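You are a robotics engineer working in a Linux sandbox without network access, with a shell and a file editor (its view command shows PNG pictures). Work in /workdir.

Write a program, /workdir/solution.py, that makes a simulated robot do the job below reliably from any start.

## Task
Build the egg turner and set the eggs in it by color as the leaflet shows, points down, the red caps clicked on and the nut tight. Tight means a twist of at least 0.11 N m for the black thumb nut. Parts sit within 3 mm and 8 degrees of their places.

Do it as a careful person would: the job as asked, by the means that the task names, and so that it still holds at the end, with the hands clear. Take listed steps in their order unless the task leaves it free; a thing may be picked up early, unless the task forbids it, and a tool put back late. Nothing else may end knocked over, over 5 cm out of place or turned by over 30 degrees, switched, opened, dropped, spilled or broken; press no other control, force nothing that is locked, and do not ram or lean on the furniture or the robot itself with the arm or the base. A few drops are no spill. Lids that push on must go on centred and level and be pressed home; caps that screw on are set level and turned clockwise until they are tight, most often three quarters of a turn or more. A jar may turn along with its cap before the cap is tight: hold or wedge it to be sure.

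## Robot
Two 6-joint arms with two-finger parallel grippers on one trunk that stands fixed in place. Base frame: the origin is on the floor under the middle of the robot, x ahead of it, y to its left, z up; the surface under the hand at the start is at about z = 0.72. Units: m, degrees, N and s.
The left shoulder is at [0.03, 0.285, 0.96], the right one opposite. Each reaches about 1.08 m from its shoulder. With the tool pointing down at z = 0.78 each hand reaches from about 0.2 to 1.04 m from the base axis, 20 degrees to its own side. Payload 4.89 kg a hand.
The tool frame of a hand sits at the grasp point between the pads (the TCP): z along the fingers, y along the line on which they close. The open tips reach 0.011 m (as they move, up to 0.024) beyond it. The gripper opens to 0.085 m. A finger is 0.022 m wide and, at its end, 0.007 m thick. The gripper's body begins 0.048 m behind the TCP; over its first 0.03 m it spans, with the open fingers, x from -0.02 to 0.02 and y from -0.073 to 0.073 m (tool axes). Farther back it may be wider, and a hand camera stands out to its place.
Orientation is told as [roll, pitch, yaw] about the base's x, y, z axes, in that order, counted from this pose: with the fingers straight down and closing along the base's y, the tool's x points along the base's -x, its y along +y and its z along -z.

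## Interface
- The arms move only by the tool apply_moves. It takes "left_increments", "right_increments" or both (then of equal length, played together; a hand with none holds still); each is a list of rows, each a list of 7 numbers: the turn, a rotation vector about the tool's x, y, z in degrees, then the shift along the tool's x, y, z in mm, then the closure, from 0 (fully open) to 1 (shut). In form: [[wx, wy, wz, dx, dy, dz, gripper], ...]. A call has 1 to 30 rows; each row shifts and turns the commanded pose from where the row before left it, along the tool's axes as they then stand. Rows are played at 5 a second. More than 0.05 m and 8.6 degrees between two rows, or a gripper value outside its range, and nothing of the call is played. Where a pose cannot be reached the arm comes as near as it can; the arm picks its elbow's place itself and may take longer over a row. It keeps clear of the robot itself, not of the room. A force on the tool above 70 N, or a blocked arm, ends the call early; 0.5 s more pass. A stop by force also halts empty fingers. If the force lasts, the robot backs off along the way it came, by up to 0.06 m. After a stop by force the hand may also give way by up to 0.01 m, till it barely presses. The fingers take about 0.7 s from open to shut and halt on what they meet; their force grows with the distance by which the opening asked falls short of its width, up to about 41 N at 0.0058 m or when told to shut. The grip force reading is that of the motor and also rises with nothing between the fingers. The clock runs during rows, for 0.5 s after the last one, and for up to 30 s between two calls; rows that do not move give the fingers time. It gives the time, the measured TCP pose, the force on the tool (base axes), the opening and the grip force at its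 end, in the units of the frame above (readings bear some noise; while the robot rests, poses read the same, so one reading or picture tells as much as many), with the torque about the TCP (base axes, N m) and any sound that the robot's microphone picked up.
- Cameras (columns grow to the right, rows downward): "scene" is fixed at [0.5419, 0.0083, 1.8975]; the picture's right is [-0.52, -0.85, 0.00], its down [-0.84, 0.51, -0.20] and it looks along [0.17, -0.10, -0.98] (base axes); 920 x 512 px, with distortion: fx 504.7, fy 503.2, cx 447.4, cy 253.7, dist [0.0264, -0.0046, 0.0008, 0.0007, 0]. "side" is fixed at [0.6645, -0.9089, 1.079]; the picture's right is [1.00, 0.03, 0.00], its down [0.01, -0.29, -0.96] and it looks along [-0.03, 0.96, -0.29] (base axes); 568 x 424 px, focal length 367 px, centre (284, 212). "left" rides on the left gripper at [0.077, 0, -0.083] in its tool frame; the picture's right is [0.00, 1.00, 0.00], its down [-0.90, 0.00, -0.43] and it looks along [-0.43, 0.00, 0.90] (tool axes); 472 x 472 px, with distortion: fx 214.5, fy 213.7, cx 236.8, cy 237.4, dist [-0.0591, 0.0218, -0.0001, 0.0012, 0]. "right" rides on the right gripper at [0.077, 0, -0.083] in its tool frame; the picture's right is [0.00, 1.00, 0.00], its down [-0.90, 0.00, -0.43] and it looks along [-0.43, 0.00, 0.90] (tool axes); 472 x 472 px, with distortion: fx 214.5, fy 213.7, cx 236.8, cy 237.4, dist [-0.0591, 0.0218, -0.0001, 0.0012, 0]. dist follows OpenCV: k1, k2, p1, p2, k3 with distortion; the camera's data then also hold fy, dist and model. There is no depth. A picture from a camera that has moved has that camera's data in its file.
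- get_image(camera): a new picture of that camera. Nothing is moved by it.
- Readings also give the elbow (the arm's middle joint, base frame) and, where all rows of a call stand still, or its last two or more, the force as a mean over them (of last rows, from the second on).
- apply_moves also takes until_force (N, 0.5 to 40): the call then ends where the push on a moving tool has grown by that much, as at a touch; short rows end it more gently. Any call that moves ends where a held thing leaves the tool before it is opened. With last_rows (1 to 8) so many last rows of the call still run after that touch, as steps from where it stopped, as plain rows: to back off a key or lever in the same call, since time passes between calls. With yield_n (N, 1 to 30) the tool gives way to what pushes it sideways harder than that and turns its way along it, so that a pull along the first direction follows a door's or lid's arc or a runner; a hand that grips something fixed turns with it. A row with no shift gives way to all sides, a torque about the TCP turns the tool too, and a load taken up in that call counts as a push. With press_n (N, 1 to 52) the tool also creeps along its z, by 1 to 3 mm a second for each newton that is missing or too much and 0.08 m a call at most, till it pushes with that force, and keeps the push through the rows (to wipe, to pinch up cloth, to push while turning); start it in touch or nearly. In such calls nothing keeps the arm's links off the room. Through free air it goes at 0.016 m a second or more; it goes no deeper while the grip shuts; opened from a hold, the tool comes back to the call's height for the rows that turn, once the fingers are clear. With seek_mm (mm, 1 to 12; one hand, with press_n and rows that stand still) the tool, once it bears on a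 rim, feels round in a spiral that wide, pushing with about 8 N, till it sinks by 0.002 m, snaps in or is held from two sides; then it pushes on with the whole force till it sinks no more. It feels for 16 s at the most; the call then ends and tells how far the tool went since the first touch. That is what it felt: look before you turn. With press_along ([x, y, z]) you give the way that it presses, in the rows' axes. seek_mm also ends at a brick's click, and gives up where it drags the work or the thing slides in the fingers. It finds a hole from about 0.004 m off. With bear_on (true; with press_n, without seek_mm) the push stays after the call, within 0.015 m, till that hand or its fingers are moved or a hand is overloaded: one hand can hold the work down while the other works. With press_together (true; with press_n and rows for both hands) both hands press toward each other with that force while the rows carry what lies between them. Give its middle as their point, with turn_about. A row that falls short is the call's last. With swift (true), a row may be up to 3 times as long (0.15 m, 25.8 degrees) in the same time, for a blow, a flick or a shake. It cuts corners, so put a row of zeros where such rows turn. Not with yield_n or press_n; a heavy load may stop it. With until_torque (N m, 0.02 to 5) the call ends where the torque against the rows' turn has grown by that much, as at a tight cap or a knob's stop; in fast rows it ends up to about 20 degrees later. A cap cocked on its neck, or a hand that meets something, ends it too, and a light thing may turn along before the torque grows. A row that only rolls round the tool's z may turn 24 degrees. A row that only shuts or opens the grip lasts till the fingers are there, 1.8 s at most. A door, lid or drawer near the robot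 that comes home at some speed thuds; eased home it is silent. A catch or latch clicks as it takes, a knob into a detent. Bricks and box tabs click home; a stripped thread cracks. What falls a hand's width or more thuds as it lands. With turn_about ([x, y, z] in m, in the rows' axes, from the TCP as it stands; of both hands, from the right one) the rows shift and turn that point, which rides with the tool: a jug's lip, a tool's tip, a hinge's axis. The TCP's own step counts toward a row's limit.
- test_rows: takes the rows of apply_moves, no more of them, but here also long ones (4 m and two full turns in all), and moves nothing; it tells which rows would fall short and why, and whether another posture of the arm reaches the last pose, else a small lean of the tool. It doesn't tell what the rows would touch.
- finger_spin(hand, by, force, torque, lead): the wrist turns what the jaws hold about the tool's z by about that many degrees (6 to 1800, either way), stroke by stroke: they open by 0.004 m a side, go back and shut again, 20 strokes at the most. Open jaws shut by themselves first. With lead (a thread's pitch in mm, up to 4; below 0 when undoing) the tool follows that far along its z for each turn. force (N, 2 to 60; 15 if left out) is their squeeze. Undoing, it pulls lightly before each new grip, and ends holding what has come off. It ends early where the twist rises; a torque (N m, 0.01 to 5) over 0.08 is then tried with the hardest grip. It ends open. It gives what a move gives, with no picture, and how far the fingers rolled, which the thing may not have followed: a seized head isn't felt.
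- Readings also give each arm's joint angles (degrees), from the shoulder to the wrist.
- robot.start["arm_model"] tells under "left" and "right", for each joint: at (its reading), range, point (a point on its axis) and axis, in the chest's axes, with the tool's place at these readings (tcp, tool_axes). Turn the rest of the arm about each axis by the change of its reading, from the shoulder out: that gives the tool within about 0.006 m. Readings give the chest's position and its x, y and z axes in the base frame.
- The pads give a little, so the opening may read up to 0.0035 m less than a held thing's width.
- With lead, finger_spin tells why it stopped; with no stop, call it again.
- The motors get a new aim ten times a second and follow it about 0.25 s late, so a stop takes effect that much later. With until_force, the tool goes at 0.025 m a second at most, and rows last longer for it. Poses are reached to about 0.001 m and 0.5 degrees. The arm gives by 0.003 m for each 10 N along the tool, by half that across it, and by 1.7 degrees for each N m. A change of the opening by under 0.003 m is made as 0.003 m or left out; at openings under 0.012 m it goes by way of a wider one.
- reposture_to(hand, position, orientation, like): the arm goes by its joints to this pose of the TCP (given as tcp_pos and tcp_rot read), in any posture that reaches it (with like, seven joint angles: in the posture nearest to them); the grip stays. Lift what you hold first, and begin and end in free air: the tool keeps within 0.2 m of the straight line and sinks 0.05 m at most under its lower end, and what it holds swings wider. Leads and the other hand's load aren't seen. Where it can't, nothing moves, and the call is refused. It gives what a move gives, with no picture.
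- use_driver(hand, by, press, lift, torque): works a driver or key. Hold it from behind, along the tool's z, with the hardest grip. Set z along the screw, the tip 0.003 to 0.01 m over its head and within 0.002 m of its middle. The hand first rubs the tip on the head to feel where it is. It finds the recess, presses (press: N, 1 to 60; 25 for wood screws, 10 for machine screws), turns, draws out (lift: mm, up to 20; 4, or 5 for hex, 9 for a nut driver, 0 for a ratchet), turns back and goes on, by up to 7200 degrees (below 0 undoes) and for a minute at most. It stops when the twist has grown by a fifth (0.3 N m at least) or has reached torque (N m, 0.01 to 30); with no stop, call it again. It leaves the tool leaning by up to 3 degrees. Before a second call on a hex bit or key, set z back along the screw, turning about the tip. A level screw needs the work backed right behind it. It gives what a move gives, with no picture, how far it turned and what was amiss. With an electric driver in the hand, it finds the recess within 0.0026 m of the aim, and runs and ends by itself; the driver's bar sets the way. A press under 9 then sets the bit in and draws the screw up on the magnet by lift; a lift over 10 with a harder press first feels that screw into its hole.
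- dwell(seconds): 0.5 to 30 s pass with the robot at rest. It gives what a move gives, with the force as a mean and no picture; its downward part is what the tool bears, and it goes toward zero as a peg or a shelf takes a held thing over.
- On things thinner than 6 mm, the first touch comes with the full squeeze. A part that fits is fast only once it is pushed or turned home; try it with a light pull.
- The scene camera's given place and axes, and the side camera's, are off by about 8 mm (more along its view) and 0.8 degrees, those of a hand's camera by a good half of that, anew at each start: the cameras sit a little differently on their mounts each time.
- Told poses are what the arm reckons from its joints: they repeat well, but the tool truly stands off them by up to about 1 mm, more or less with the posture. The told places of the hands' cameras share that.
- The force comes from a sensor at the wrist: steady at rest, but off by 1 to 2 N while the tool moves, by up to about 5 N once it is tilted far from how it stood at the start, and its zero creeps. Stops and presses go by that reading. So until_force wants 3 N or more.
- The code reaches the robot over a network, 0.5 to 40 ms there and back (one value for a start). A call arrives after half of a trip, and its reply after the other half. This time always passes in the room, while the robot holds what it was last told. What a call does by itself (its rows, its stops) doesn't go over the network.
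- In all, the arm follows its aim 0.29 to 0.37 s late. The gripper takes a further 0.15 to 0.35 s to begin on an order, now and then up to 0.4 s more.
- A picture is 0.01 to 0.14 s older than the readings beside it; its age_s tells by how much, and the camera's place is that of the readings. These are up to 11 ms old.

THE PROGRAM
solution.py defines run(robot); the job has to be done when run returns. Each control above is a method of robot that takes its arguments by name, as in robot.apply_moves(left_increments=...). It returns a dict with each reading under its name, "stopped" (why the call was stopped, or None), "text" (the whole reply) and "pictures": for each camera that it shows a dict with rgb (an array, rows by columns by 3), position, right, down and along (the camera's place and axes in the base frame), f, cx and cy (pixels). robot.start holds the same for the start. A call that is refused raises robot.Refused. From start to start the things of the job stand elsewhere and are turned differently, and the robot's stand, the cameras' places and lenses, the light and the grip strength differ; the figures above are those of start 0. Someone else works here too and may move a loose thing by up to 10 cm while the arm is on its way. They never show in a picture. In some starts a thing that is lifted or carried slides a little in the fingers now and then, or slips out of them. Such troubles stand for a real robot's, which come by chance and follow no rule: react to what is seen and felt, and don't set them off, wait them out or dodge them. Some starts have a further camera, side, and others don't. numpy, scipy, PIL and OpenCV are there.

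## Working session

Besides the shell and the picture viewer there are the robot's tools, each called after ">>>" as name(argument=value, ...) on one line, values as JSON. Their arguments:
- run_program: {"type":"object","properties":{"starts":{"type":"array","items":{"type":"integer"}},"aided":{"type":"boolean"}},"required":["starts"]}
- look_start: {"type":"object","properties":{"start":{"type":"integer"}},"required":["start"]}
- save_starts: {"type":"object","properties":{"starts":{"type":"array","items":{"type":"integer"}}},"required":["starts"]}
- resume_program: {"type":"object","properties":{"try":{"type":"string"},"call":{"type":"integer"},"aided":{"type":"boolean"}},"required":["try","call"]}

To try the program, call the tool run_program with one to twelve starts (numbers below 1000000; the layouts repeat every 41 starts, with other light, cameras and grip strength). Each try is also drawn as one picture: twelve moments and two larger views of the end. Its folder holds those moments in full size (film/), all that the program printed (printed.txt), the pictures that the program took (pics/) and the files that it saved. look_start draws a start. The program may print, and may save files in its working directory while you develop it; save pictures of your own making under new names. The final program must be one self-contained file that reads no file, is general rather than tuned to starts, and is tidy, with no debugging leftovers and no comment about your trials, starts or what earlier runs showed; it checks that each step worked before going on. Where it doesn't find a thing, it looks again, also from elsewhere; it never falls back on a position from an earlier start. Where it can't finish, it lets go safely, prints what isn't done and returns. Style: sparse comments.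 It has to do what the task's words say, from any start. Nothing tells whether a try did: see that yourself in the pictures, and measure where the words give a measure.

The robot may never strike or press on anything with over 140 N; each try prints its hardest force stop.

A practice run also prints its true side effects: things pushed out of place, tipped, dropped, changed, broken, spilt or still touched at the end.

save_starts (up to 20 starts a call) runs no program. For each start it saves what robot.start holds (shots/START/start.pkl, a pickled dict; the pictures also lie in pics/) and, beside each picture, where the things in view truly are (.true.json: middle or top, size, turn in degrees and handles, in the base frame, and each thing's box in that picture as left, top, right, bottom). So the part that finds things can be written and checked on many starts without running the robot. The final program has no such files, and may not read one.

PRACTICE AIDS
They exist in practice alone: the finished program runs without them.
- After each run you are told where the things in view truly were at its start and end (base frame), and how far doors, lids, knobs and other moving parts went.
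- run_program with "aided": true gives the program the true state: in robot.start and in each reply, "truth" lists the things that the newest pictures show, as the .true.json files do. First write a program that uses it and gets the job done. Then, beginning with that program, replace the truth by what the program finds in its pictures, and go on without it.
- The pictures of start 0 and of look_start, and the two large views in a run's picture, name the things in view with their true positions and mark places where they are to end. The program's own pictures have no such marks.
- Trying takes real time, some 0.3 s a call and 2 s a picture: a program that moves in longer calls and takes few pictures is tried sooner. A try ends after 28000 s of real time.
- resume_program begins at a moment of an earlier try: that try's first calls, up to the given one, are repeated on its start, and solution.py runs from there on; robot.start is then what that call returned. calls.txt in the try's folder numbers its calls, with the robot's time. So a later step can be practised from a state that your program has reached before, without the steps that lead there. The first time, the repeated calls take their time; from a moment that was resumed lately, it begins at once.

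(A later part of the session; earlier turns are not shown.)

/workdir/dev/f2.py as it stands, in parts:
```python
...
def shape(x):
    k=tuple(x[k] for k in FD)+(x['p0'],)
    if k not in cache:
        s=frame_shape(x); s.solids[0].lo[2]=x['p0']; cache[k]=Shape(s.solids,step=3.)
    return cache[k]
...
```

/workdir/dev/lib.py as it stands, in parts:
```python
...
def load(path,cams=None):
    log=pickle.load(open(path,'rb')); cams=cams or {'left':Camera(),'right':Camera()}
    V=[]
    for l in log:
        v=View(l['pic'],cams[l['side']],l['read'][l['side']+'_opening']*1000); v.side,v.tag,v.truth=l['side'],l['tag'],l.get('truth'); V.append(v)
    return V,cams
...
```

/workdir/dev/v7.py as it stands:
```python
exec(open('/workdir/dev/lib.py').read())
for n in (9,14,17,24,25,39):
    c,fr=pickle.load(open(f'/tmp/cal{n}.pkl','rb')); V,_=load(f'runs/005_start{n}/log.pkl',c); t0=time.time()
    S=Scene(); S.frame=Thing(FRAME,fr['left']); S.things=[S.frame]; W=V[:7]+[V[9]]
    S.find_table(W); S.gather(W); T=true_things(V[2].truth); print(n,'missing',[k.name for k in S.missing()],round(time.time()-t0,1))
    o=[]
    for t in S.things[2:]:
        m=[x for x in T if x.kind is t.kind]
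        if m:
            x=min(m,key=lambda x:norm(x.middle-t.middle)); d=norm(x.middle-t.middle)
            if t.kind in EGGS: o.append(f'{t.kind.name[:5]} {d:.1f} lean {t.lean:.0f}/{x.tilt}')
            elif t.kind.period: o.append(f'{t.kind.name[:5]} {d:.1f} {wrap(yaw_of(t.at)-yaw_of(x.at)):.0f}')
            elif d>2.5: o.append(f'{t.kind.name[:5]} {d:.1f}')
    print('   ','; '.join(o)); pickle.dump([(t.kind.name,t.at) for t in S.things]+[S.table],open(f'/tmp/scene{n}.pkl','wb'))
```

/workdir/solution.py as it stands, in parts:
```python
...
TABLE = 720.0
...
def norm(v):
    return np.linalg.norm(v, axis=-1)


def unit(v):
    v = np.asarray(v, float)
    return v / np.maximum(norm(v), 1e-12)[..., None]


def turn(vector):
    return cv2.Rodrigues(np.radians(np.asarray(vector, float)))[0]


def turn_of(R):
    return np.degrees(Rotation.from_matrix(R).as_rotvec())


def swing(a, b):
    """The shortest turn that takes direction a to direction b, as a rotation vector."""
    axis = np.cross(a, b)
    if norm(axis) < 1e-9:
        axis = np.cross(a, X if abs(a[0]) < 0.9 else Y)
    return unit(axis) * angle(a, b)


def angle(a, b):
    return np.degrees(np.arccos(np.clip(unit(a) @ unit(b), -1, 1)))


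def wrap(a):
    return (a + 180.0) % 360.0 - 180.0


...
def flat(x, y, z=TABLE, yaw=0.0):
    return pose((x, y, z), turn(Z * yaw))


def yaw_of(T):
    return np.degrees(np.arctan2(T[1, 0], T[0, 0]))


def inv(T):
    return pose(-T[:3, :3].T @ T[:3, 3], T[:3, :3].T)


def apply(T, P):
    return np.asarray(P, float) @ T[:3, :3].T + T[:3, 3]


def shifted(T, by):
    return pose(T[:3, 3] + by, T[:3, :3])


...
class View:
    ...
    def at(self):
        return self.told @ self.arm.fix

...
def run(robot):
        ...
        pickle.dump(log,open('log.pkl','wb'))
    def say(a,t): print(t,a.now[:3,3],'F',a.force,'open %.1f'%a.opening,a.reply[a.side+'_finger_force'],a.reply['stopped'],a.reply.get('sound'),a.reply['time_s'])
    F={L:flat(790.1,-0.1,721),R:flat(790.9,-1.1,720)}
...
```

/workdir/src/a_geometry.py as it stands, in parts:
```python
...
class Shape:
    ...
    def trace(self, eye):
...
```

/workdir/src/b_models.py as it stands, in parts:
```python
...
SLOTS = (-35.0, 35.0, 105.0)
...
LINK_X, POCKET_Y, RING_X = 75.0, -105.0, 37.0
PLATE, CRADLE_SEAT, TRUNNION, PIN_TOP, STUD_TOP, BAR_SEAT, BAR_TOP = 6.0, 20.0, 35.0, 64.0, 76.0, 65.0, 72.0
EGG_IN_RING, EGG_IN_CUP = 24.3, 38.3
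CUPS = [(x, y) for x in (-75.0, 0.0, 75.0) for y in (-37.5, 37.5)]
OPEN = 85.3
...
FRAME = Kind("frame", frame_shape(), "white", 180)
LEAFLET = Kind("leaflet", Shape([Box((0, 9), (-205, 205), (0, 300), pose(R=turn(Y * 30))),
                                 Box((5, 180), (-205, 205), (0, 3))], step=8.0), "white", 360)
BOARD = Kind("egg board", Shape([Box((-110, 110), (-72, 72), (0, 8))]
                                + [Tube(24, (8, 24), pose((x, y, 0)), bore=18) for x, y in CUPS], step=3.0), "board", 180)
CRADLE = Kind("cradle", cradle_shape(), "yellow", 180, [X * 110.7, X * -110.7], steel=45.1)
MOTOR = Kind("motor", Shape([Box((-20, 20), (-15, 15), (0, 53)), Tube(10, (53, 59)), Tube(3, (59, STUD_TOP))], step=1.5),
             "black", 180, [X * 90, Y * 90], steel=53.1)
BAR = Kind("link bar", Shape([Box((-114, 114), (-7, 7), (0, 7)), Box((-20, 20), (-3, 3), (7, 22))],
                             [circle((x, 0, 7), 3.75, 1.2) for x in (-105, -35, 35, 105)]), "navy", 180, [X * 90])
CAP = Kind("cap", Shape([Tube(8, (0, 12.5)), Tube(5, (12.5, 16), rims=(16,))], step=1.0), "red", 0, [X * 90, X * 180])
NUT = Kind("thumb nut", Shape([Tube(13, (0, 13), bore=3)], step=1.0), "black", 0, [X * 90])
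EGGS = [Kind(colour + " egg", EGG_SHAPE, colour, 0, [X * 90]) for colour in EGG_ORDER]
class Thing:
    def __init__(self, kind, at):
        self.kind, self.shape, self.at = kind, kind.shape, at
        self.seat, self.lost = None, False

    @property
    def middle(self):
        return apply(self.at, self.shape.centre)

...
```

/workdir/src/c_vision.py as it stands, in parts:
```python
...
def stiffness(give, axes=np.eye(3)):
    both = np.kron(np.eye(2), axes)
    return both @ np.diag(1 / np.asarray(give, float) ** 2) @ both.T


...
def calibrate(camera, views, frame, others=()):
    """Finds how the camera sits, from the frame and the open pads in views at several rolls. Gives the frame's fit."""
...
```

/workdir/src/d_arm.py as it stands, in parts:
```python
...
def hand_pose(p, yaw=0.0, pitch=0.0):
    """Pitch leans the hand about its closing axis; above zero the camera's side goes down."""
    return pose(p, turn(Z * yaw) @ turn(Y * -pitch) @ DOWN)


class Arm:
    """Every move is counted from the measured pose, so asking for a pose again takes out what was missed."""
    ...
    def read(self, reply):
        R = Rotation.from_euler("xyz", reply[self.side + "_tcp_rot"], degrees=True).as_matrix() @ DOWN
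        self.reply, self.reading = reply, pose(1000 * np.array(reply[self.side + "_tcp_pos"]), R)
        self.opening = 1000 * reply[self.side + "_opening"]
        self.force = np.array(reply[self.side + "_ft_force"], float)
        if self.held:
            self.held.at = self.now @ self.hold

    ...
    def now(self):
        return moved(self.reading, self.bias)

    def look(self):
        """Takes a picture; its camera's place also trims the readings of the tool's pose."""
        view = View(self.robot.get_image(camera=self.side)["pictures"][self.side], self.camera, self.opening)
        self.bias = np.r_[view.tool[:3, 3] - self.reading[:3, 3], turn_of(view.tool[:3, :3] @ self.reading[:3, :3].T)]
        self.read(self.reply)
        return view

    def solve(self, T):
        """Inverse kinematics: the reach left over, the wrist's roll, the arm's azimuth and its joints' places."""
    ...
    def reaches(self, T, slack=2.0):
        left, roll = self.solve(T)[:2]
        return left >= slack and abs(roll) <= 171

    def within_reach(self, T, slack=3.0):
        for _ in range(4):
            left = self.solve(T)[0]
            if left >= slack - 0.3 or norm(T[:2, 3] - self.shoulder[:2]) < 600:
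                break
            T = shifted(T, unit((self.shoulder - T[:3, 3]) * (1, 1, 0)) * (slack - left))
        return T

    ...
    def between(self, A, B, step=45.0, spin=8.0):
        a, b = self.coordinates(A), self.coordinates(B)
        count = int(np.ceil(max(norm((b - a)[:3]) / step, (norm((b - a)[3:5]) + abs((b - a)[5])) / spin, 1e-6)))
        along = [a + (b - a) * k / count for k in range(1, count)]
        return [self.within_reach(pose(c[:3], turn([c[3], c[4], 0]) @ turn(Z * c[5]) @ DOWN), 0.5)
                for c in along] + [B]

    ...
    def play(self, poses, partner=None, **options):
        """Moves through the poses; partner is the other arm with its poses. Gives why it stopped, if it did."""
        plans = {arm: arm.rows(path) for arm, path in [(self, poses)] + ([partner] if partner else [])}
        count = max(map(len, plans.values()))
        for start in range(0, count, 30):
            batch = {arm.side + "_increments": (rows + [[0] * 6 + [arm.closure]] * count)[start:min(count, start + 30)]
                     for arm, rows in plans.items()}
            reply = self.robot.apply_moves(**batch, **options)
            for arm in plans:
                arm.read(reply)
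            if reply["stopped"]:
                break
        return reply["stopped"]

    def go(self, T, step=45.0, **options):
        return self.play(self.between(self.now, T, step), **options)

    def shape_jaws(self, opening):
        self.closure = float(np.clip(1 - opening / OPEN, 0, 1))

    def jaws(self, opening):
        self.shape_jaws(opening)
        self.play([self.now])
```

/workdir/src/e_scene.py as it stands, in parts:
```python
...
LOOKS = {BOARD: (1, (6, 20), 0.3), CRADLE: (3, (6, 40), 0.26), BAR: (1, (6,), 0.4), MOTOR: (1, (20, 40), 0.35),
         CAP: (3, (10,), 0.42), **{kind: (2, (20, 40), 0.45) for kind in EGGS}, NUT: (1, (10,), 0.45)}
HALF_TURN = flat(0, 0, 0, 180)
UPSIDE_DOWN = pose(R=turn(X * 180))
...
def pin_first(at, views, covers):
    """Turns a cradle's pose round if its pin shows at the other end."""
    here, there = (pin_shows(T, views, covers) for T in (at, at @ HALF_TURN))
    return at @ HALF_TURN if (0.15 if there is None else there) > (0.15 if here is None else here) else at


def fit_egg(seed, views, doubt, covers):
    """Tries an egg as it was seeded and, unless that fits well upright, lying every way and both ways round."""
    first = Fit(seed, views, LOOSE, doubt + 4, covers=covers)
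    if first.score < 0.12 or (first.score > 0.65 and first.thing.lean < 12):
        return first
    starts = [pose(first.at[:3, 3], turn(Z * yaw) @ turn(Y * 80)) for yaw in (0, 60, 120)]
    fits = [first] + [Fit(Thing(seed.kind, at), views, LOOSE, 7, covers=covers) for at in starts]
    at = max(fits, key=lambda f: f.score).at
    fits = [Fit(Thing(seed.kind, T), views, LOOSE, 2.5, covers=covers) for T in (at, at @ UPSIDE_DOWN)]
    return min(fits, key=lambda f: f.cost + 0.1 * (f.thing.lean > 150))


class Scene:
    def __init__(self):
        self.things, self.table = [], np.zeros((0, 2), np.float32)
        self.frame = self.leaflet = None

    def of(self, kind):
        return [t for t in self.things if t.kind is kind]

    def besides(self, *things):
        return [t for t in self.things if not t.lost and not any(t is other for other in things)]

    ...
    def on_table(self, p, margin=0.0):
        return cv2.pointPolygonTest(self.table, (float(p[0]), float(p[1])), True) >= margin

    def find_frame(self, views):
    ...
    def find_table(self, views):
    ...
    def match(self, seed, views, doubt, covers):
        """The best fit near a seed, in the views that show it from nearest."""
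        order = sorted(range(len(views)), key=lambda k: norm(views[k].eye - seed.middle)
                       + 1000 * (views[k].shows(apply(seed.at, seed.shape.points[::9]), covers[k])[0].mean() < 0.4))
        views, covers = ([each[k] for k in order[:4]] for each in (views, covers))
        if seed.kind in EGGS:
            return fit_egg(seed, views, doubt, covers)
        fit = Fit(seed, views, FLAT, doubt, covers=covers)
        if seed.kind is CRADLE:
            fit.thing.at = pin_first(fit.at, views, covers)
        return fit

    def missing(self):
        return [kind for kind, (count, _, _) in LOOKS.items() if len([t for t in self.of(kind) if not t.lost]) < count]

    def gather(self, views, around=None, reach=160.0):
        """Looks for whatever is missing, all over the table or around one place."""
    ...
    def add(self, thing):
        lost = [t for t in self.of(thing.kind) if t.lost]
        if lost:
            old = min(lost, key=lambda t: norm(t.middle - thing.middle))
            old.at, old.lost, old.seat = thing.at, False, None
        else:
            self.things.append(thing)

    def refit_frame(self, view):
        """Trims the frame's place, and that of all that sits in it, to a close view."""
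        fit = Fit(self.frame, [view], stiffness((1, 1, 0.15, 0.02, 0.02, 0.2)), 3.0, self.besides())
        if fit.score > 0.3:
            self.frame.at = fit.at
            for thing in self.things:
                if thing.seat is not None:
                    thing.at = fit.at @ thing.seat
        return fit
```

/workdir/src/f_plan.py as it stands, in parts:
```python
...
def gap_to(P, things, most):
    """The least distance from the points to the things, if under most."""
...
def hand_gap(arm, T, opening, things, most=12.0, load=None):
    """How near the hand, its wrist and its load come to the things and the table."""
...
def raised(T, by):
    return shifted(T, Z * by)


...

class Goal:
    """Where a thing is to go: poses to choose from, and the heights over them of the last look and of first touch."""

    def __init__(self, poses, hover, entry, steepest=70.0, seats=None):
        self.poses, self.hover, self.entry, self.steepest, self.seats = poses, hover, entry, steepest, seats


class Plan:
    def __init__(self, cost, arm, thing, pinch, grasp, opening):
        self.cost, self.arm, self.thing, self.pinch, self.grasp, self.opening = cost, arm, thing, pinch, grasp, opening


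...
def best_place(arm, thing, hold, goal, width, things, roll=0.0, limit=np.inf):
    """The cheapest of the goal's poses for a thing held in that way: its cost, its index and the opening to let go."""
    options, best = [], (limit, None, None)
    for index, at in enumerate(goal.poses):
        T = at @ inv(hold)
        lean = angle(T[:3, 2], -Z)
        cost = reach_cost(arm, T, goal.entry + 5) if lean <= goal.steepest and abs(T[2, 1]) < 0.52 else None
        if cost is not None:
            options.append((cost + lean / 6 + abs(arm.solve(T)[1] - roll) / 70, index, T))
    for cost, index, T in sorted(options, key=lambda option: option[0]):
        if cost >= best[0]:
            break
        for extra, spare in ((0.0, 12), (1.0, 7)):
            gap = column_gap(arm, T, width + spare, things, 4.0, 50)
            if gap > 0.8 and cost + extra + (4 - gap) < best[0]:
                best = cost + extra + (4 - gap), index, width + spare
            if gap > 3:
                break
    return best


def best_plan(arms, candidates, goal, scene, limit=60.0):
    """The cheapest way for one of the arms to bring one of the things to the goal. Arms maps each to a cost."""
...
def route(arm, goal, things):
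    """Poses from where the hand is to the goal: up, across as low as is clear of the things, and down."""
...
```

View /tmp/a.png

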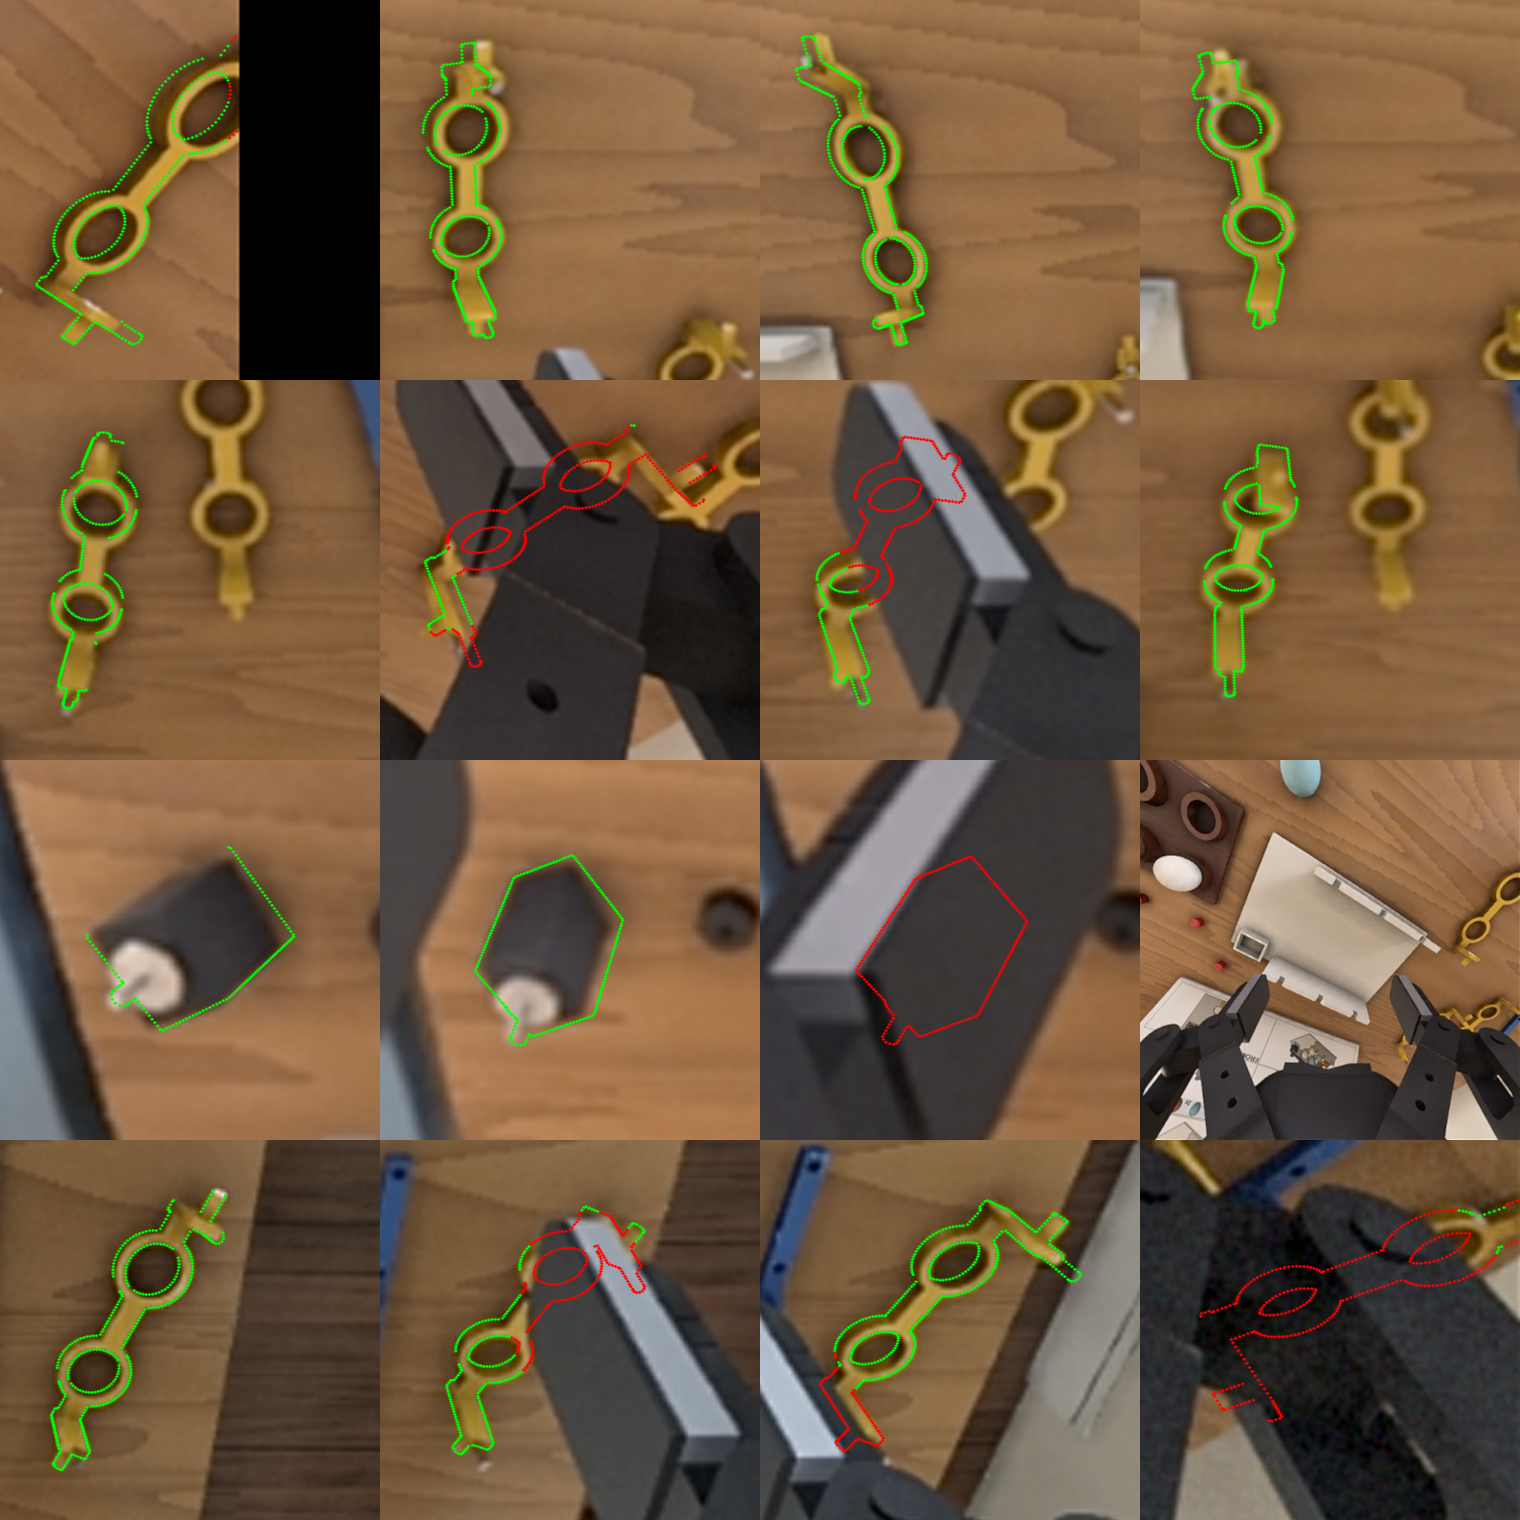

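```bash
cd /workdir; python3 - <<'EOF'
s=open('src/b_models.py').read()
s=s.replace('''        self.seat, self.lost = None, False
''','''        self.base, self.seat, self.lost = None, None, False
''')
open('src/b_models.py','w').write(s)

s=open('src/e_scene.py').read()
s=s.replace('''def fit_egg(''','''def best_fit(thing, views, prior, doubt, covers):
    """Fits a thing; if that turns out poor, also from starts around its pose."""
    fit = Fit(thing, views, prior, doubt, covers=covers)
    give = 1 / np.sqrt(np.linalg.eigvalsh(prior[:3, :3]))
    if fit.score < 0.6 and give[0] > 2:
        loose = np.linalg.eigh(prior[:3, :3])[1].T[give > 2][:2]
        for way in np.vstack([loose, -loose]):
            other = Fit(Thing(thing.kind, shifted(thing.at, way * doubt)), views, prior, doubt, covers=covers)
            fit = other if other.score > fit.score + 0.03 else fit
    return fit


def fit_egg(''')
s=s.replace('''        fit = Fit(seed, views, FLAT, doubt, covers=covers)
        if seed.kind is CRADLE:''','''        fit = best_fit(seed, views, FLAT, doubt, covers)
        if seed.kind is CRADLE:''')
s=s.replace("old.at, old.lost, old.seat = thing.at, False, None","old.at, old.lost, old.base = thing.at, False, None")
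a=s.index('    def refit_frame')
s=s[:a]+'''    def refit(self, thing, views, prior, doubt):
        """Trims the pose of a thing, and of all that sits in it, to close views. False if it doesn't show there."""
        riders = [t for t in self.things if t.base is thing]
        covers = self.covers(views, thing)
        fit = best_fit(thing, views, prior, doubt, covers)
        if fit.score < LEAST[thing.kind] or fit.seen < 0.15:
            return False
        thing.at = pin_first(fit.at, views, covers) if thing.kind is CRADLE else fit.at
        if thing.base:
            thing.seat = inv(thing.base.at) @ thing.at
        for rider in riders:
            rider.at = thing.at @ rider.seat
        return True
'''
s=s.replace('''HALF_TURN =''','''LEAST = {FRAME: 0.3, **{kind: look[2] for kind, look in LOOKS.items()}}
HALF_TURN =''')
open('src/e_scene.py','w').write(s)

s=open('src/f_plan.py').read()
a=s.index('class Goal'); b=s.index('class Plan')
s=s[:a]+'''class Goal:
    """Where a thing is to go: seats to choose from, on a base or in the room, and the height of the first touch."""

    def __init__(self, base, seats, entry, steepest=70.0):
        self.base, self.seats, self.entry, self.steepest = base, seats, entry, steepest

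    def pose(self, index):
        return self.base.at @ self.seats[index] if self.base else self.seats[index]


'''+s[b:]
s=s.replace('''    for index, at in enumerate(goal.poses):
        T = at @ inv(hold)''','''    for index in range(len(goal.seats)):
        T = goal.pose(index) @ inv(hold)''')
open('src/f_plan.py','w').write(s)

s=open('src/d_arm.py').read()
s=s.replace('''    def shape_jaws(''','''    def settle(self, T, within=0.25):
        for _ in range(3):
            if norm((self.now - T)[:2, 3]) < within and norm(turn_of(self.now[:3, :3] @ T[:3, :3].T)) < 0.2:
                break
            self.play([T])

    def rise(self, height):
        return self.play([self.within_reach(shifted(self.now, Z * h), 1.0)
                          for h in np.linspace(0, height, int(height / 30) + 2)[1:]])

    def shape_jaws(''')
open('src/d_arm.py','w').write(s)
EOF
cat > src/g_job.py <<'EOF'


# ---------------------------------------------------------------- the job

ANY_YAW = range(0, 360, 15)
HOVER = 70.0
EGG_SQUEEZE = 40.0
TRIM = stiffness((1, 1, 0.15, 0.02, 0.02, 0.2))


class Mishap(Exception):
    """Something went wrong that another attempt may mend."""


class Step(Goal):
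    def __init__(self, name, kind, frame, place, yaws, entry, steepest=70.0):
        super().__init__(frame, [flat(*place, yaw) for yaw in yaws], entry, steepest)
        self.name, self.kind, self.thing = name, kind, None


def leaflet_steps(frame):
    slots = list(enumerate(SLOTS, 1))
    return ([Step(f"cradle {n}", CRADLE, frame, (0, y, CRADLE_SEAT), [0], 42) for n, y in slots]
            + [Step("motor", MOTOR, frame, (LINK_X, POCKET_Y, PLATE), [90, -90], 16),
               Step("link bar", BAR, frame, (LINK_X, 0, BAR_SEAT), [90, -90], 19)]
            + [Step(f"cap {n}", CAP, frame, (LINK_X, y, BAR_TOP), ANY_YAW, 12) for n, y in slots]
            + [Step("thumb nut", NUT, frame, (LINK_X, POCKET_Y, BAR_TOP), ANY_YAW, 10, steepest=4.5)]
            + [Step(f"{side} {kind.name}", kind, frame, (x, y, CRADLE_SEAT + EGG_IN_RING), ANY_YAW, 22)
               for side, x in (("back", RING_X), ("front", -RING_X)) for kind, y in zip(EGGS, SLOTS)])


def centred(hold, pinch, kind):
    """How a thing lies in the hand once the jaws have squared and centred it."""
    if pinch.across is not None:
        way = hold[:3, :3] @ pinch.across
        R = turn(swing(way, Y * np.sign(way[1])))
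    else:
        R = np.eye(3) if kind in EGGS else turn(swing(hold[:3, 2], hold[:3, 2] * (1, 0, 1)))
    R = R @ hold[:3, :3]
    return pose(apply(hold, pinch.middle) * (1, 0, 1) - R @ pinch.middle, R)


class Job:
    def __init__(self, robot):
        self.robot, self.scene, self.steps = robot, Scene(), []
        self.arms = [Arm(robot, side) for side in ("left", "right")]
        self.active = self.arms[0]

    # ------------------------------------------------------------ getting about

    def park(self, arm):
        goal = hand_pose((420, arm.sign * 680, 1020), arm.sign * 30)
        if norm((arm.now - goal)[:3, 3]) > 40:
            arm.play(route(arm, goal, self.scene.besides()))

    def travel(self, arm, goal):
        self.active = arm
        self.park(self.arms[arm is self.arms[0]])
        for _ in range(2):
            stopped = arm.play(route(arm, goal, self.scene.besides(arm.held)))
            self.check_hold(arm)
            if not stopped:
                return
        if norm((arm.now - goal)[:3, 3]) > 15:
            raise Mishap("the way was blocked")

    def check_hold(self, arm):
        if arm.held and arm.opening < arm.gripped - 1.5:
            thing = self.forget_hold(arm)
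            self.find_again(thing)
            raise Mishap(f"the {thing.kind.name} slipped out")

    def forget_hold(self, arm):
        thing, arm.held = arm.held, None
        return thing

    # ------------------------------------------------------------ looking

    def look_from(self, x, left_y, right_y, z):
        paths = [arm.between(arm.now, arm.within_reach(hand_pose((x, y, z)), 20))
                 for arm, y in zip(self.arms, (left_y, right_y))]
        self.arms[0].play(paths[0], (self.arms[1], paths[1]))
        return [arm.look() for arm in self.arms]

    def outlook(self, arm, spot, height, roll):
        """A pose from which the arm's camera looks down on a spot, as near to it as is in reach and clear."""
        out = unit((spot - arm.shoulder) * (1, 1, 0))
        for back in range(0, 400, 20):
            T = hand_pose((*(spot - back * out)[:2], TABLE + height), np.degrees(np.arctan2(out[1], out[0])) + roll)
            if arm.reaches(T, 10) and hand_gap(arm, T, OPEN, self.scene.besides(arm.held), 20.0) > 15:
                break
        return arm.within_reach(T, 10)

    def inspect(self, spot, height, rolls=(-50, 50), arm=None):
        """Pictures of a spot from several sides."""
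        arm = arm or min(self.arms, key=lambda a: norm((self.outlook(a, spot, height, 0)[:3, 3] - spot)[:2])
                         + 50 * (a is not self.active) + norm(spot - a.shoulder) / 20)
        views = []
        for roll in rolls:
            self.travel(arm, self.outlook(arm, spot, height, roll))
            views.append(arm.look())
        return views

    def survey(self):
        scene, pictures = self.scene, self.robot.start["pictures"]
        views = [View(pictures[arm.side], arm.camera, arm.opening) for arm in self.arms if arm.side in pictures]
        for stand in ((520, 330, -200, 1080), (700, 250, -150, 1120), (600, 600, 100, 1120), (600, 0, -500, 1120)):
            views += self.look_from(*stand)
            if scene.find_frame(views):
                break
        else:
            raise Mishap("the frame wasn't found")
        x, y, _ = scene.frame.middle
        views += self.look_from(x, y + 300, y - 350, 1060)
        for arm in self.arms[::-1]:
            close = self.inspect(scene.frame.middle - 10 * X, 195, (-70, 0, 70), arm)
            fit = calibrate(arm.camera, [v for v in views if v.camera is arm.camera] + close, scene.frame)
            scene.frame.at = fit.at
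            views.append(close[1])
        scene.find_table(views)
        scene.gather(views)
        self.search(scene.frame.middle)

    def search(self, near):
        """Looks for what is missing, first near a place and then farther and farther from it."""
        scene = self.scene
        grid = [np.array([x, y, TABLE]) for x in range(400, 1101, 175) for y in range(-800, 1100, 230)]
        for spot in [near] + sorted(filter(scene.on_table, grid), key=lambda p: norm(p - near)):
            if not scene.missing():
                return
            scene.gather(self.inspect(spot, 230), spot)

    def find_again(self, thing):
        thing.lost, thing.base = True, None
        self.search(thing.middle)

    # ------------------------------------------------------------ taking things

    def plan(self, things, goal, arms=None):
        costs = {arm: 4.0 * (arm is not self.active) for arm in arms or self.arms}
        return best_plan(costs, things, goal, self.scene)

    def approach(self, plan, goal):
        """Brings the hand over the thing and plans anew on what it sees there, till the plan stands."""
        arm, thing = plan.arm, plan.thing
        for _ in range(4):
            arm.shape_jaws(plan.opening)
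            self.travel(arm, arm.within_reach(raised(plan.grasp, HOVER), 1.0))
            prior = stiffness((8, 8, 1, 3, 3, 6)) if thing.kind in EGGS else FLAT
            if not self.scene.refit(thing, [arm.look()], prior, 6):
                self.find_again(thing)
                raise Mishap(f"the {thing.kind.name} wasn't where it had been")
            old, plan = plan, self.plan([thing], goal, [arm])
            if plan is None:
                break
            change = inv(old.grasp) @ plan.grasp
            if norm(change[:3, 3]) < 15 and norm(turn_of(change[:3, :3])) < 20:
                return plan
        raise Mishap(f"no way to take the {thing.kind.name} showed")

    def pick(self, plan):
        arm, thing, pinch = plan.arm, plan.thing, plan.pinch
        arm.shape_jaws(plan.opening)
        arm.play([arm.within_reach(raised(plan.grasp, h), 1.0) for h in (HOVER - 5, HOVER - 15)])
        arm.play([arm.within_reach(raised(plan.grasp, h), 1.0) for h in np.arange(HOVER - 20, -1, -5)], until_force=5)
        if arm.now[2, 3] - plan.grasp[2, 3] > 3:
            arm.rise(HOVER)
            self.find_again(thing)
            raise Mishap(f"the fingers met something over the {thing.kind.name}")
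        arm.jaws(EGG_SQUEEZE if thing.kind in EGGS else 0)
        if not -3.5 < arm.opening - pinch.width < 3.5:
            arm.jaws(plan.opening)
            arm.rise(HOVER)
            self.find_again(thing)
            raise Mishap(f"the fingers missed the {thing.kind.name}")
        arm.held, arm.hold = thing, centred(inv(arm.now) @ thing.at, pinch, thing.kind)
        arm.gripped, thing.base = arm.opening, None
        arm.rise(40)
        self.check_hold(arm)
        self.refit_hold(arm, arm.look())

    def refit_hold(self, arm, view):
        """Measures how the thing lies in the hand."""
        thing = arm.held
        give = (6, 0.3, 4, 5, 5, 5) if thing.kind in EGGS else (6, 0.3, 4, 0.5, 8, 0.5)
        fit = best_fit(thing, [view], stiffness(give, arm.now[:3, :3]), 4, self.scene.covers([view], thing))
        if fit.sharp > 0.3:
            thing.at, arm.hold = fit.at, inv(arm.now) @ fit.at

    # ------------------------------------------------------------ putting them down

    def aim(self, arm, goal, index, height):
        return arm.within_reach(raised(goal.pose(index), height) @ inv(arm.hold), 0.5)

    def height(self, arm, goal, index):
        return arm.held.middle[2] - apply(goal.pose(index), arm.held.shape.centre)[2]

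    def line_up(self, arm, goal, index):
        """Looks at the thing in the hand and at its seat, and brings it right over the seat."""
        for _ in range(3):
            view = arm.look()
            self.refit_hold(arm, view)
            if goal.base and not self.scene.refit(goal.base, [view], TRIM, 3):
                pass
            T = self.aim(arm, goal, index, goal.entry + 3)
            off = norm((T - arm.now)[:2, 3]) + abs(T[2, 3] - arm.now[2, 3]) / 5
            arm.go(T, 10)
            if off < 2:
                break
        arm.settle(self.aim(arm, goal, index, goal.entry + 2))
        self.check_hold(arm)

    def lower(self, arm, goal, index, force=5):
        """Lowers the thing till it bears. Gives its height over the seat."""
        top = self.height(arm, goal, index)
        heights = np.r_[np.arange(top - 3, 5, -3.0), np.arange(min(top - 1, 4), -3.1, -1.5)]
        arm.play([self.aim(arm, goal, index, h) for h in heights], until_force=force)
        self.check_hold(arm)
        return self.height(arm, goal, index)

    def insert(self, arm, goal, index):
        kind = arm.held.kind
        for attempt in range(3):
            self.line_up(arm, goal, index)
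            height = self.lower(arm, goal, index)
            if kind is CAP and height < 9:
                arm.play([arm.now] * 10, press_n=50, press_along=(arm.now[:3, :3].T @ -Z).tolist())
                return
            if kind is NUT:
                for _ in range(3):
                    arm.read(self.robot.finger_spin(hand=arm.side, by=1080, force=15, torque=0.16, lead=1.0))
                    if "twist" in arm.reply["text"]:
                        break
                return
            if height < 2.5:
                return
            arm.go(self.aim(arm, goal, index, goal.entry + 5), 10)
        raise Mishap(f"the {kind.name} didn't go in")

    def put(self, arm, goal, width):
        thing = arm.held
        _, index, opening = best_place(arm, thing, arm.hold, goal, width, self.scene.besides(thing), arm.solve(arm.now)[1])
        if index is None:
            raise Mishap(f"the {thing.kind.name} lies badly in the hand")
        self.travel(arm, self.aim(arm, goal, index, goal.entry + 18))
        self.insert(arm, goal, index)
        self.forget_hold(arm)
        arm.jaws(opening)
        arm.rise(55)
        thing.base = goal.base
        self.scene.refit(thing, [arm.look()], stiffness((2, 2, 1, 4, 4, 4)), 3)
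        if goal.base:
            thing.seat = inv(goal.base.at) @ thing.at

    def carry(self, plan, goal):
        plan = self.approach(plan, goal)
        self.pick(plan)
        self.put(plan.arm, goal, plan.pinch.width)
        return plan.thing

    def stopovers(self, thing, goal):
        """Places to set a thing down upright from which it can be brought to the goal, the handiest first."""
        scene, others = self.scene, self.scene.besides(thing)
        if thing.kind in EGGS:
            spots = [(board, np.array([x, y, EGG_IN_CUP])) for board in scene.of(BOARD) for x, y in CUPS]
            spots = [(b, p) for b, p in spots if gap_to(apply(b.at, [p]), [t for t in others if t is not b], 24.0) >= 24]
        else:
            room = thing.shape.radius + 25
            grid = [np.array([x, y, TABLE]) for x in range(400, 1000, 35) for y in range(-600, 800, 35)]
            spots = [(None, p) for p in grid if scene.on_table(p, room + 20) and gap_to(np.array([p + 10 * Z]), others, room) >= room]
        place = lambda base, p: apply(base.at, p) if base else p
        target = goal.pose(0)[:3, 3]
        spots.sort(key=lambda s: max(norm(place(*s) - arm.shoulder) for arm in self.arms) + norm(place(*s) - target) / 3)
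        for base, p in spots[:6]:
            stopover = Goal(base, [flat(*p, yaw) for yaw in ANY_YAW], 22 if base else 5)
            at, thing.at = thing.at, stopover.pose(0)
            onward = self.plan([thing], goal)
            thing.at = at
            if onward:
                yield stopover

    def attempt(self, step):
        taken = [s.thing for s in self.steps]
        free = [t for t in self.scene.besides(*taken) if t.kind is step.kind]
        if not free:
            self.search(self.scene.frame.middle)
            raise Mishap(f"no {step.kind.name} was found")
        plan = self.plan([t for t in free if t.lean < 20], step)
        if plan:
            step.thing = self.carry(plan, step)
            return
        for thing in free:
            if thing.kind in EGGS:
                views = self.inspect(thing.middle, 120, (-60, 60))
                fit = self.scene.match(thing, views, 4, self.scene.covers(views, thing))
                if fit.score > LEAST[thing.kind]:
                    thing.at = fit.at
            for stopover in self.stopovers(thing, step):
                plan = self.plan([thing], stopover)
                if plan:
                    self.carry(plan, stopover)
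                    return
        raise Mishap(f"no {step.kind.name} can be reached")

    def build(self):
        self.steps = self.steps or leaflet_steps(self.scene.frame)
        for step in self.steps:
            for _ in range(6):
                if step.thing:
                    break
                try:
                    self.attempt(step)
                except Mishap as mishap:
                    print(f"{step.name}: {mishap}")
                    if self.active.held:
                        raise
            if not step.thing:
                raise Mishap(f"{step.name} couldn't be done")


def run(robot):
    job = Job(robot)
    job.survey()
    job.build()
    job.park(job.active)
EOF
cat > dev/wrap.py <<'EOF'


# ---------------------------------------------------------------- dev only
import pickle as _pickle, time as _time, traceback as _tb, os as _os
np.set_printoptions(precision=2, suppress=True, linewidth=220)
_LOG, _SNAPS, _TRACE, _JOB = [], {}, [], []
_KINDS = {k.name: k for k in [FRAME, LEAFLET, *LOOKS]}


def _say(*a):
    t = _JOB[0].active.reply['time_s'] if _JOB else 0
    _TRACE.append(f'[{len(_LOG)} {t}] ' + ' '.join(str(x) for x in a))
    if _os.environ.get('ECHO'): print(_TRACE[-1])


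def _pack(r):
    r = dict(r)
    if r.get('pictures'):
        r['pictures'] = {c: {**p, 'rgb': cv2.imencode('.png', np.ascontiguousarray(p['rgb']))[1]} for c, p in r['pictures'].items() if c in ('left', 'right')}
    return r


class _Robot:
    def __init__(self, robot):
        self.robot, self.start, self.Refused = robot, robot.start, robot.Refused

    def __getattr__(self, name):
        def call(**kw):
            try:
                r = getattr(self.robot, name)(**kw)
            except self.Refused as e:
                _LOG.append((name, kw, {'refused': str(e)})); _say('REFUSED', name, e); raise
            _LOG.append((name, kw, r if getattr(self.robot, 'replay', 0) else _pack(r)))
            opts = {k: v for k, v in kw.items() if 'increments' not in k and k != 'press_along'}
            extra = {k: v for k, v in r.items() if not k.startswith(('left', 'right', 'chest')) and k not in ('text', 'pictures', 'truth', 'time_s') and v}
            if name != 'get_image' and (extra or opts):
                s = 'right' if 'right_increments' in kw or kw.get('hand') == 'right' else 'left'
                lines = [l for l in r['text'].split('\n') if not l.startswith(('left', 'right', 'chest', 'time_s'))]
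                _say('  ', name, opts, 'z %.1f' % (1000 * r[s + '_tcp_pos'][2]), 'F', r[s + '_ft_force'], 'open', r[s + '_opening'], ' | '.join(l[:70] if 'as was asked' in l else l for l in lines))
            return r
        return call


def _snap(job):
    idx = lambda t: None if t is None else next(i for i, x in enumerate(job.scene.things) if x is t)
    return _pickle.dumps(dict(things=[(t.kind.name, t.at, idx(t.base), t.seat, t.lost) for t in job.scene.things], table=job.scene.table,
        cams=[(a.camera.fix, a.camera.wood, a.bias, a.closure, idx(a.held), a.hold, getattr(a, 'gripped', 0)) for a in job.arms],
        active=job.arms.index(job.active), steps=[idx(s.thing) for s in job.steps]))


def _restore(job, blob):
    d = _pickle.loads(blob); sc = job.scene
    sc.things = [Thing(_KINDS[n], at) for n, at, *_ in d['things']]; get = lambda i: None if i is None else sc.things[i]
    for t, (_, _, b, seat, lost) in zip(sc.things, d['things']): t.base, t.seat, t.lost = get(b), seat, lost
    sc.table, sc.frame, sc.leaflet = d['table'], sc.of(FRAME)[0], (sc.of(LEAFLET) or [None])[0]
    for a, c in zip(job.arms, d['cams']): a.camera.fix, a.camera.wood, a.bias, a.closure, h, a.hold, a.gripped = c; a.held = get(h)
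    job.active, job.steps = job.arms[d['active']], leaflet_steps(sc.frame)
    for s, i in zip(job.steps, d['steps']): s.thing = get(i)


def _rel(job, t):
    T = inv(job.scene.frame.at) @ t.at
    return f'{t.kind.name} {T[:3, 3]} lean {swing(Z, T[:3, 2])[:2]}' + (f' yaw {yaw_of(T):.1f}' if t.kind.period else '')


def _hook(cls, name, before=None, after=None):
    f = getattr(cls, name)
    def g(self, *a, **k):
        x = before(self, *a, **k) if before else None
        r = f(self, *a, **k)
        if after: after(self, r, x, *a, **k)
        return r
    setattr(cls, name, g)


def _attempt(job, step):
    _SNAPS[len(_LOG)] = _snap(job); _say('=== ATTEMPT', step.name)


_best_fit = best_fit
def best_fit(thing, views, prior, doubt, covers):
    f = _best_fit(thing, views, prior, doubt, covers)
    if len(views) == 1 or _os.environ.get('ALLFITS'):
        _say(f'   fit {thing.kind.name} score {f.score:.2f} sharp {f.sharp:.2f} seen {f.seen:.2f} moved', f.thing.middle - thing.middle, turn_of(f.at[:3, :3] @ thing.at[:3, :3].T))
    return f


_hook(Job, '__init__', after=lambda j, r, x, *a: _JOB.insert(0, j))
_hook(Job, 'attempt', _attempt)
_hook(Job, 'pick', lambda j, p: _say(f' pick {p.arm.side} cost {p.cost:.1f} at', p.grasp[:3, 3], f'lean {angle(p.grasp[:3, 2], -Z):.0f} roll {p.arm.solve(p.grasp)[1]:.0f} thing lean {p.thing.lean:.0f}'),
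      lambda j, r, x, p: _say(f' gripped {p.arm.gripped:.1f} force', p.arm.reply[p.arm.side + '_finger_force']))
_hook(Job, 'lower', after=lambda j, r, x, arm, *a, **k: _say(f' lowered to {r:.1f}', _rel(j, arm.held)))
_hook(Job, 'line_up', after=lambda j, r, x, arm, *a: _say(' lined up', _rel(j, arm.held)))
_hook(Job, 'put', lambda j, arm, *a: arm.held, lambda j, r, t, *a: _say(' put', _rel(j, t)))
_hook(Job, 'search', lambda j, p: _say(' search', p, [k.name for k in j.scene.missing()]))
_hook(Scene, 'add', lambda s, t: _say('  add', t.kind.name, t.middle, f'lean {t.lean:.0f} yaw {yaw_of(t.at):.0f}'))
_hook(Mishap, '__init__', lambda m, *a: _say('!!! MISHAP', *a))
_run = run
RESUME = None


def run(robot):
    t0, r = _time.process_time(), _Robot(robot)
    if RESUME:
        old = _pickle.load(open(f'/workdir/runs/{RESUME[0]}/log.pkl', 'rb'))
        r.start = {**old['start'], **{k: v for k, v in robot.start.items() if k != 'pictures'}}
        Job.survey = lambda j: _restore(j, old['snaps'][RESUME[1]])
    try:
        _run(r)
    except Exception:
        _say(_tb.format_exc()); print(_tb.format_exc()[-600:])
    _say('END cpu %.0f' % (_time.process_time() - t0))
    if not getattr(robot, 'replay', 0):
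        _pickle.dump(dict(start=r.start if RESUME else _pack(r.start), calls=_LOG, snaps=_SNAPS, resume=RESUME), open('log.pkl', 'wb'))
        open('trace.txt', 'w').write('\n'.join(_TRACE) + '\n')
EOF
cat > dev/mk.sh <<'EOF'
#!/bin/bash
# mk.sh [extra files...]  -> solution.py with dev wrapper
cd /workdir; cat src/*.py dev/wrap.py "$@" > solution.py; python3 -c "import ast;ast.parse(open('solution.py').read())"
EOF
chmod +x dev/mk.sh
python3 dev/v7.py; python3 - <<'EOF'
import json,glob
print(json.load(open('/workdir/shots/25/pics/000_scene.true.json'))['things'])
EOF
```

```text
9 missing [] 11.5
    egg b 0.8 180; cradl 0.2 0; cradl 0.1 0; cradl 0.8 -0; link  0.9 0; motor 1.0 -179; white 0.7 lean 1/0; white 0.6 lean 1/0; blue  0.8 lean 3/0; blue  0.8 lean 2/0; brown 0.5 lean 1/0; brown 2.4 lean 4/0
14 missing [] 11.7
    egg b 0.7 180; cradl 0.8 -0; cradl 0.2 0; cradl 0.9 -0; link  0.7 180; motor 1.0 -2; white 1.2 lean 2/0; white 0.7 lean 42/39; blue  1.4 lean 2/0; blue  0.4 lean 0/0; brown 1.1 lean 1/0; brown 0.9 lean 3/0
17 missing [] 12.7
    cradl 0.2 -0; cradl 0.5 0; cradl 0.5 0; link  0.3 -180; motor 1.4 2; white 0.8 lean 2/0; white 1.2 lean 1/0; blue  0.6 lean 2/0; blue  1.3 lean 3/0; brown 1.3 lean 0/0; brown 1.1 lean 4/0
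24 missing [] 13.9
    cradl 0.4 1; cradl 0.7 0; cradl 0.2 -1; link  0.9 -180; motor 0.6 0; white 1.5 lean 1/0; white 1.1 lean 5/0; blue  1.2 lean 2/0; blue  1.5 lean 2/0; brown 1.1 lean 2/0; brown 1.4 lean 3/0
25 missing [] 12.4
    egg b 1.9 180; cradl 0.5 -0; cradl 0.4 -0; cradl 0.5 -180; link  1.1 179; motor 1.8 -1; white 1.1 lean 1/0; white 1.5 lean 84/83; blue  2.1 lean 2/0; blue  0.8 lean 3/0; brown 1.6 lean 5/0; brown 0.9 lean 74/113
39 missing [] 10.0
    cradl 0.4 -0; cradl 0.6 -0; cradl 0.9 0; link  1.4 -180; motor 1.4 -0; white 0.3 lean 2/0; white 0.3 lean 4/0; blue  0.8 lean 5/0; blue  0.9 lean 105/104; brown 0.2 lean 0/0; brown 0.4 lean 5/0
[{'name': 'yellow egg cradle', 'centre': [0.887, 0.23, 0.752], 'size': [0.046, 0.188, 0.064], 'yaw': 60.0, 'tilt': 0, 'foot_top_z': [0.72, 0.784], 'box': [277, 251, 305, 332]}, {'name': 'yellow egg cradle', 'centre': [0.835, 0.526, 0.752], 'size': [0.046, 0.188, 0.064], 'yaw': -114.0, 'tilt': 0, 'foot_top_z': [0.72, 0.784], 'box': [175, 362, 214, 452]}, {'name': 'yellow egg cradle', 'centre': [0.746, 0.367, 0.752], 'size': [0.046, 0.188, 0.064], 'yaw': 84.0, 'tilt': 0, 'foot_top_z': [0.72, 0.784], 'box': [254, 346, 308, 421]}, {'name': 'turner motor', 'centre': [0.877, -0.184, 0.758], 'size': [0.04, 0.03, 0.076], 'yaw': 36.0, 'tilt': 0, 'foot_top_z': [0.72, 0.796], 'box': [417, 165, 436, 188]}, {'name': 'blue link bar', 'centre': [0.838, 0.431, 0.731], 'size': [0.228, 0.014, 0.022], 'yaw': -3.0, 'tilt': 0, 'foot_top_z': [0.72, 0.742], 'box': [201, 331, 268, 417]}, {'name': 'brown setting egg', 'centre': [0.817, -0.253, 0.748], 'size': [0.043, 0.043, 0.057], 'yaw': 116.0, 'tilt': 0, 'foot_top_z': [0.72, 0.777], 'box': [456, 164, 474, 184]}, {'name': 'brown setting egg', 'centre': [0.683, -0.54, 0.744], 'size': [0.043, 0.043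, 0.057], 'yaw': 15.0, 'tilt': 113, 'foot_top_z': [0.705, 0.782], 'box': [577, 124, 595, 148]}, {'name': 'blue setting egg', 'centre': [0.566, -0.269, 0.758], 'size': [0.043, 0.043, 0.057], 'yaw': -60.0, 'tilt': 0, 'foot_top_z': [0.73, 0.787], 'box': [540, 229, 558, 248]}, {'name': 'blue setting egg', 'centre': [0.965, -0.432, 0.748], 'size': [0.043, 0.043, 0.057], 'yaw': 139.0, 'tilt': 0, 'foot_top_z': [0.72, 0.777], 'box': [465, 80, 482, 100]}, {'name': 'white setting egg', 'centre': [0.71, -0.194, 0.741], 'size': [0.043, 0.043, 0.057], 'yaw': -55.0, 'tilt': 83, 'foot_top_z': [0.708, 0.774], 'box': [468, 211, 491, 230]}, {'name': 'white setting egg', 'centre': [0.603, -0.335, 0.758], 'size': [0.043, 0.043, 0.057], 'yaw': -60.0, 'tilt': 0, 'foot_top_z': [0.73, 0.787], 'box': [546, 199, 566, 218]}, {'name': 'red pin cap', 'centre': [0.948, 0.045, 0.728], 'size': [0.016, 0.016, 0.016], 'yaw': 158.0, 'tilt': 0, 'foot_top_z': [0.72, 0.736], 'box': [333, 218, 340, 226]}, {'name': 'red pin cap', 'centre': [0.966, -0.095, 0.728], 'size': [0.016, 0.016, 0.016], 'yaw': 170.0, 'tilt': 0, 'foot_top_z': [0.72, 0.736], 'box': [371, 176, 379, 184]}, {'name': 'red pin cap', 'centre': [0.927, -0.246, 0.728], 'size': [0.016, 0.016, 0.016], 'yaw': -120.0, 'tilt': 0, 'foot_top_z': [0.72, 0.736], 'box': [428, 147, 434, 155]}, {'name': 'black thumb nut', 'centre': [0.787, -0.488, 0.727], 'size': [0.026, 0.026, 0.014], 'yaw': -131.0, 'tilt': 0, 'foot_top_z': [0.72, 0.734], 'box': [534, 120, 545, 132]}, {'name': 'six-cup egg board', 'centre': [0.636, -0.316, 0.732], 'size': [0.22, 0.144, 0.024], 'yaw': -60.0, 'tilt': 0, 'foot_top_z': [0.72, 0.744], 'box': [497, 163, 576, 261]}]
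```

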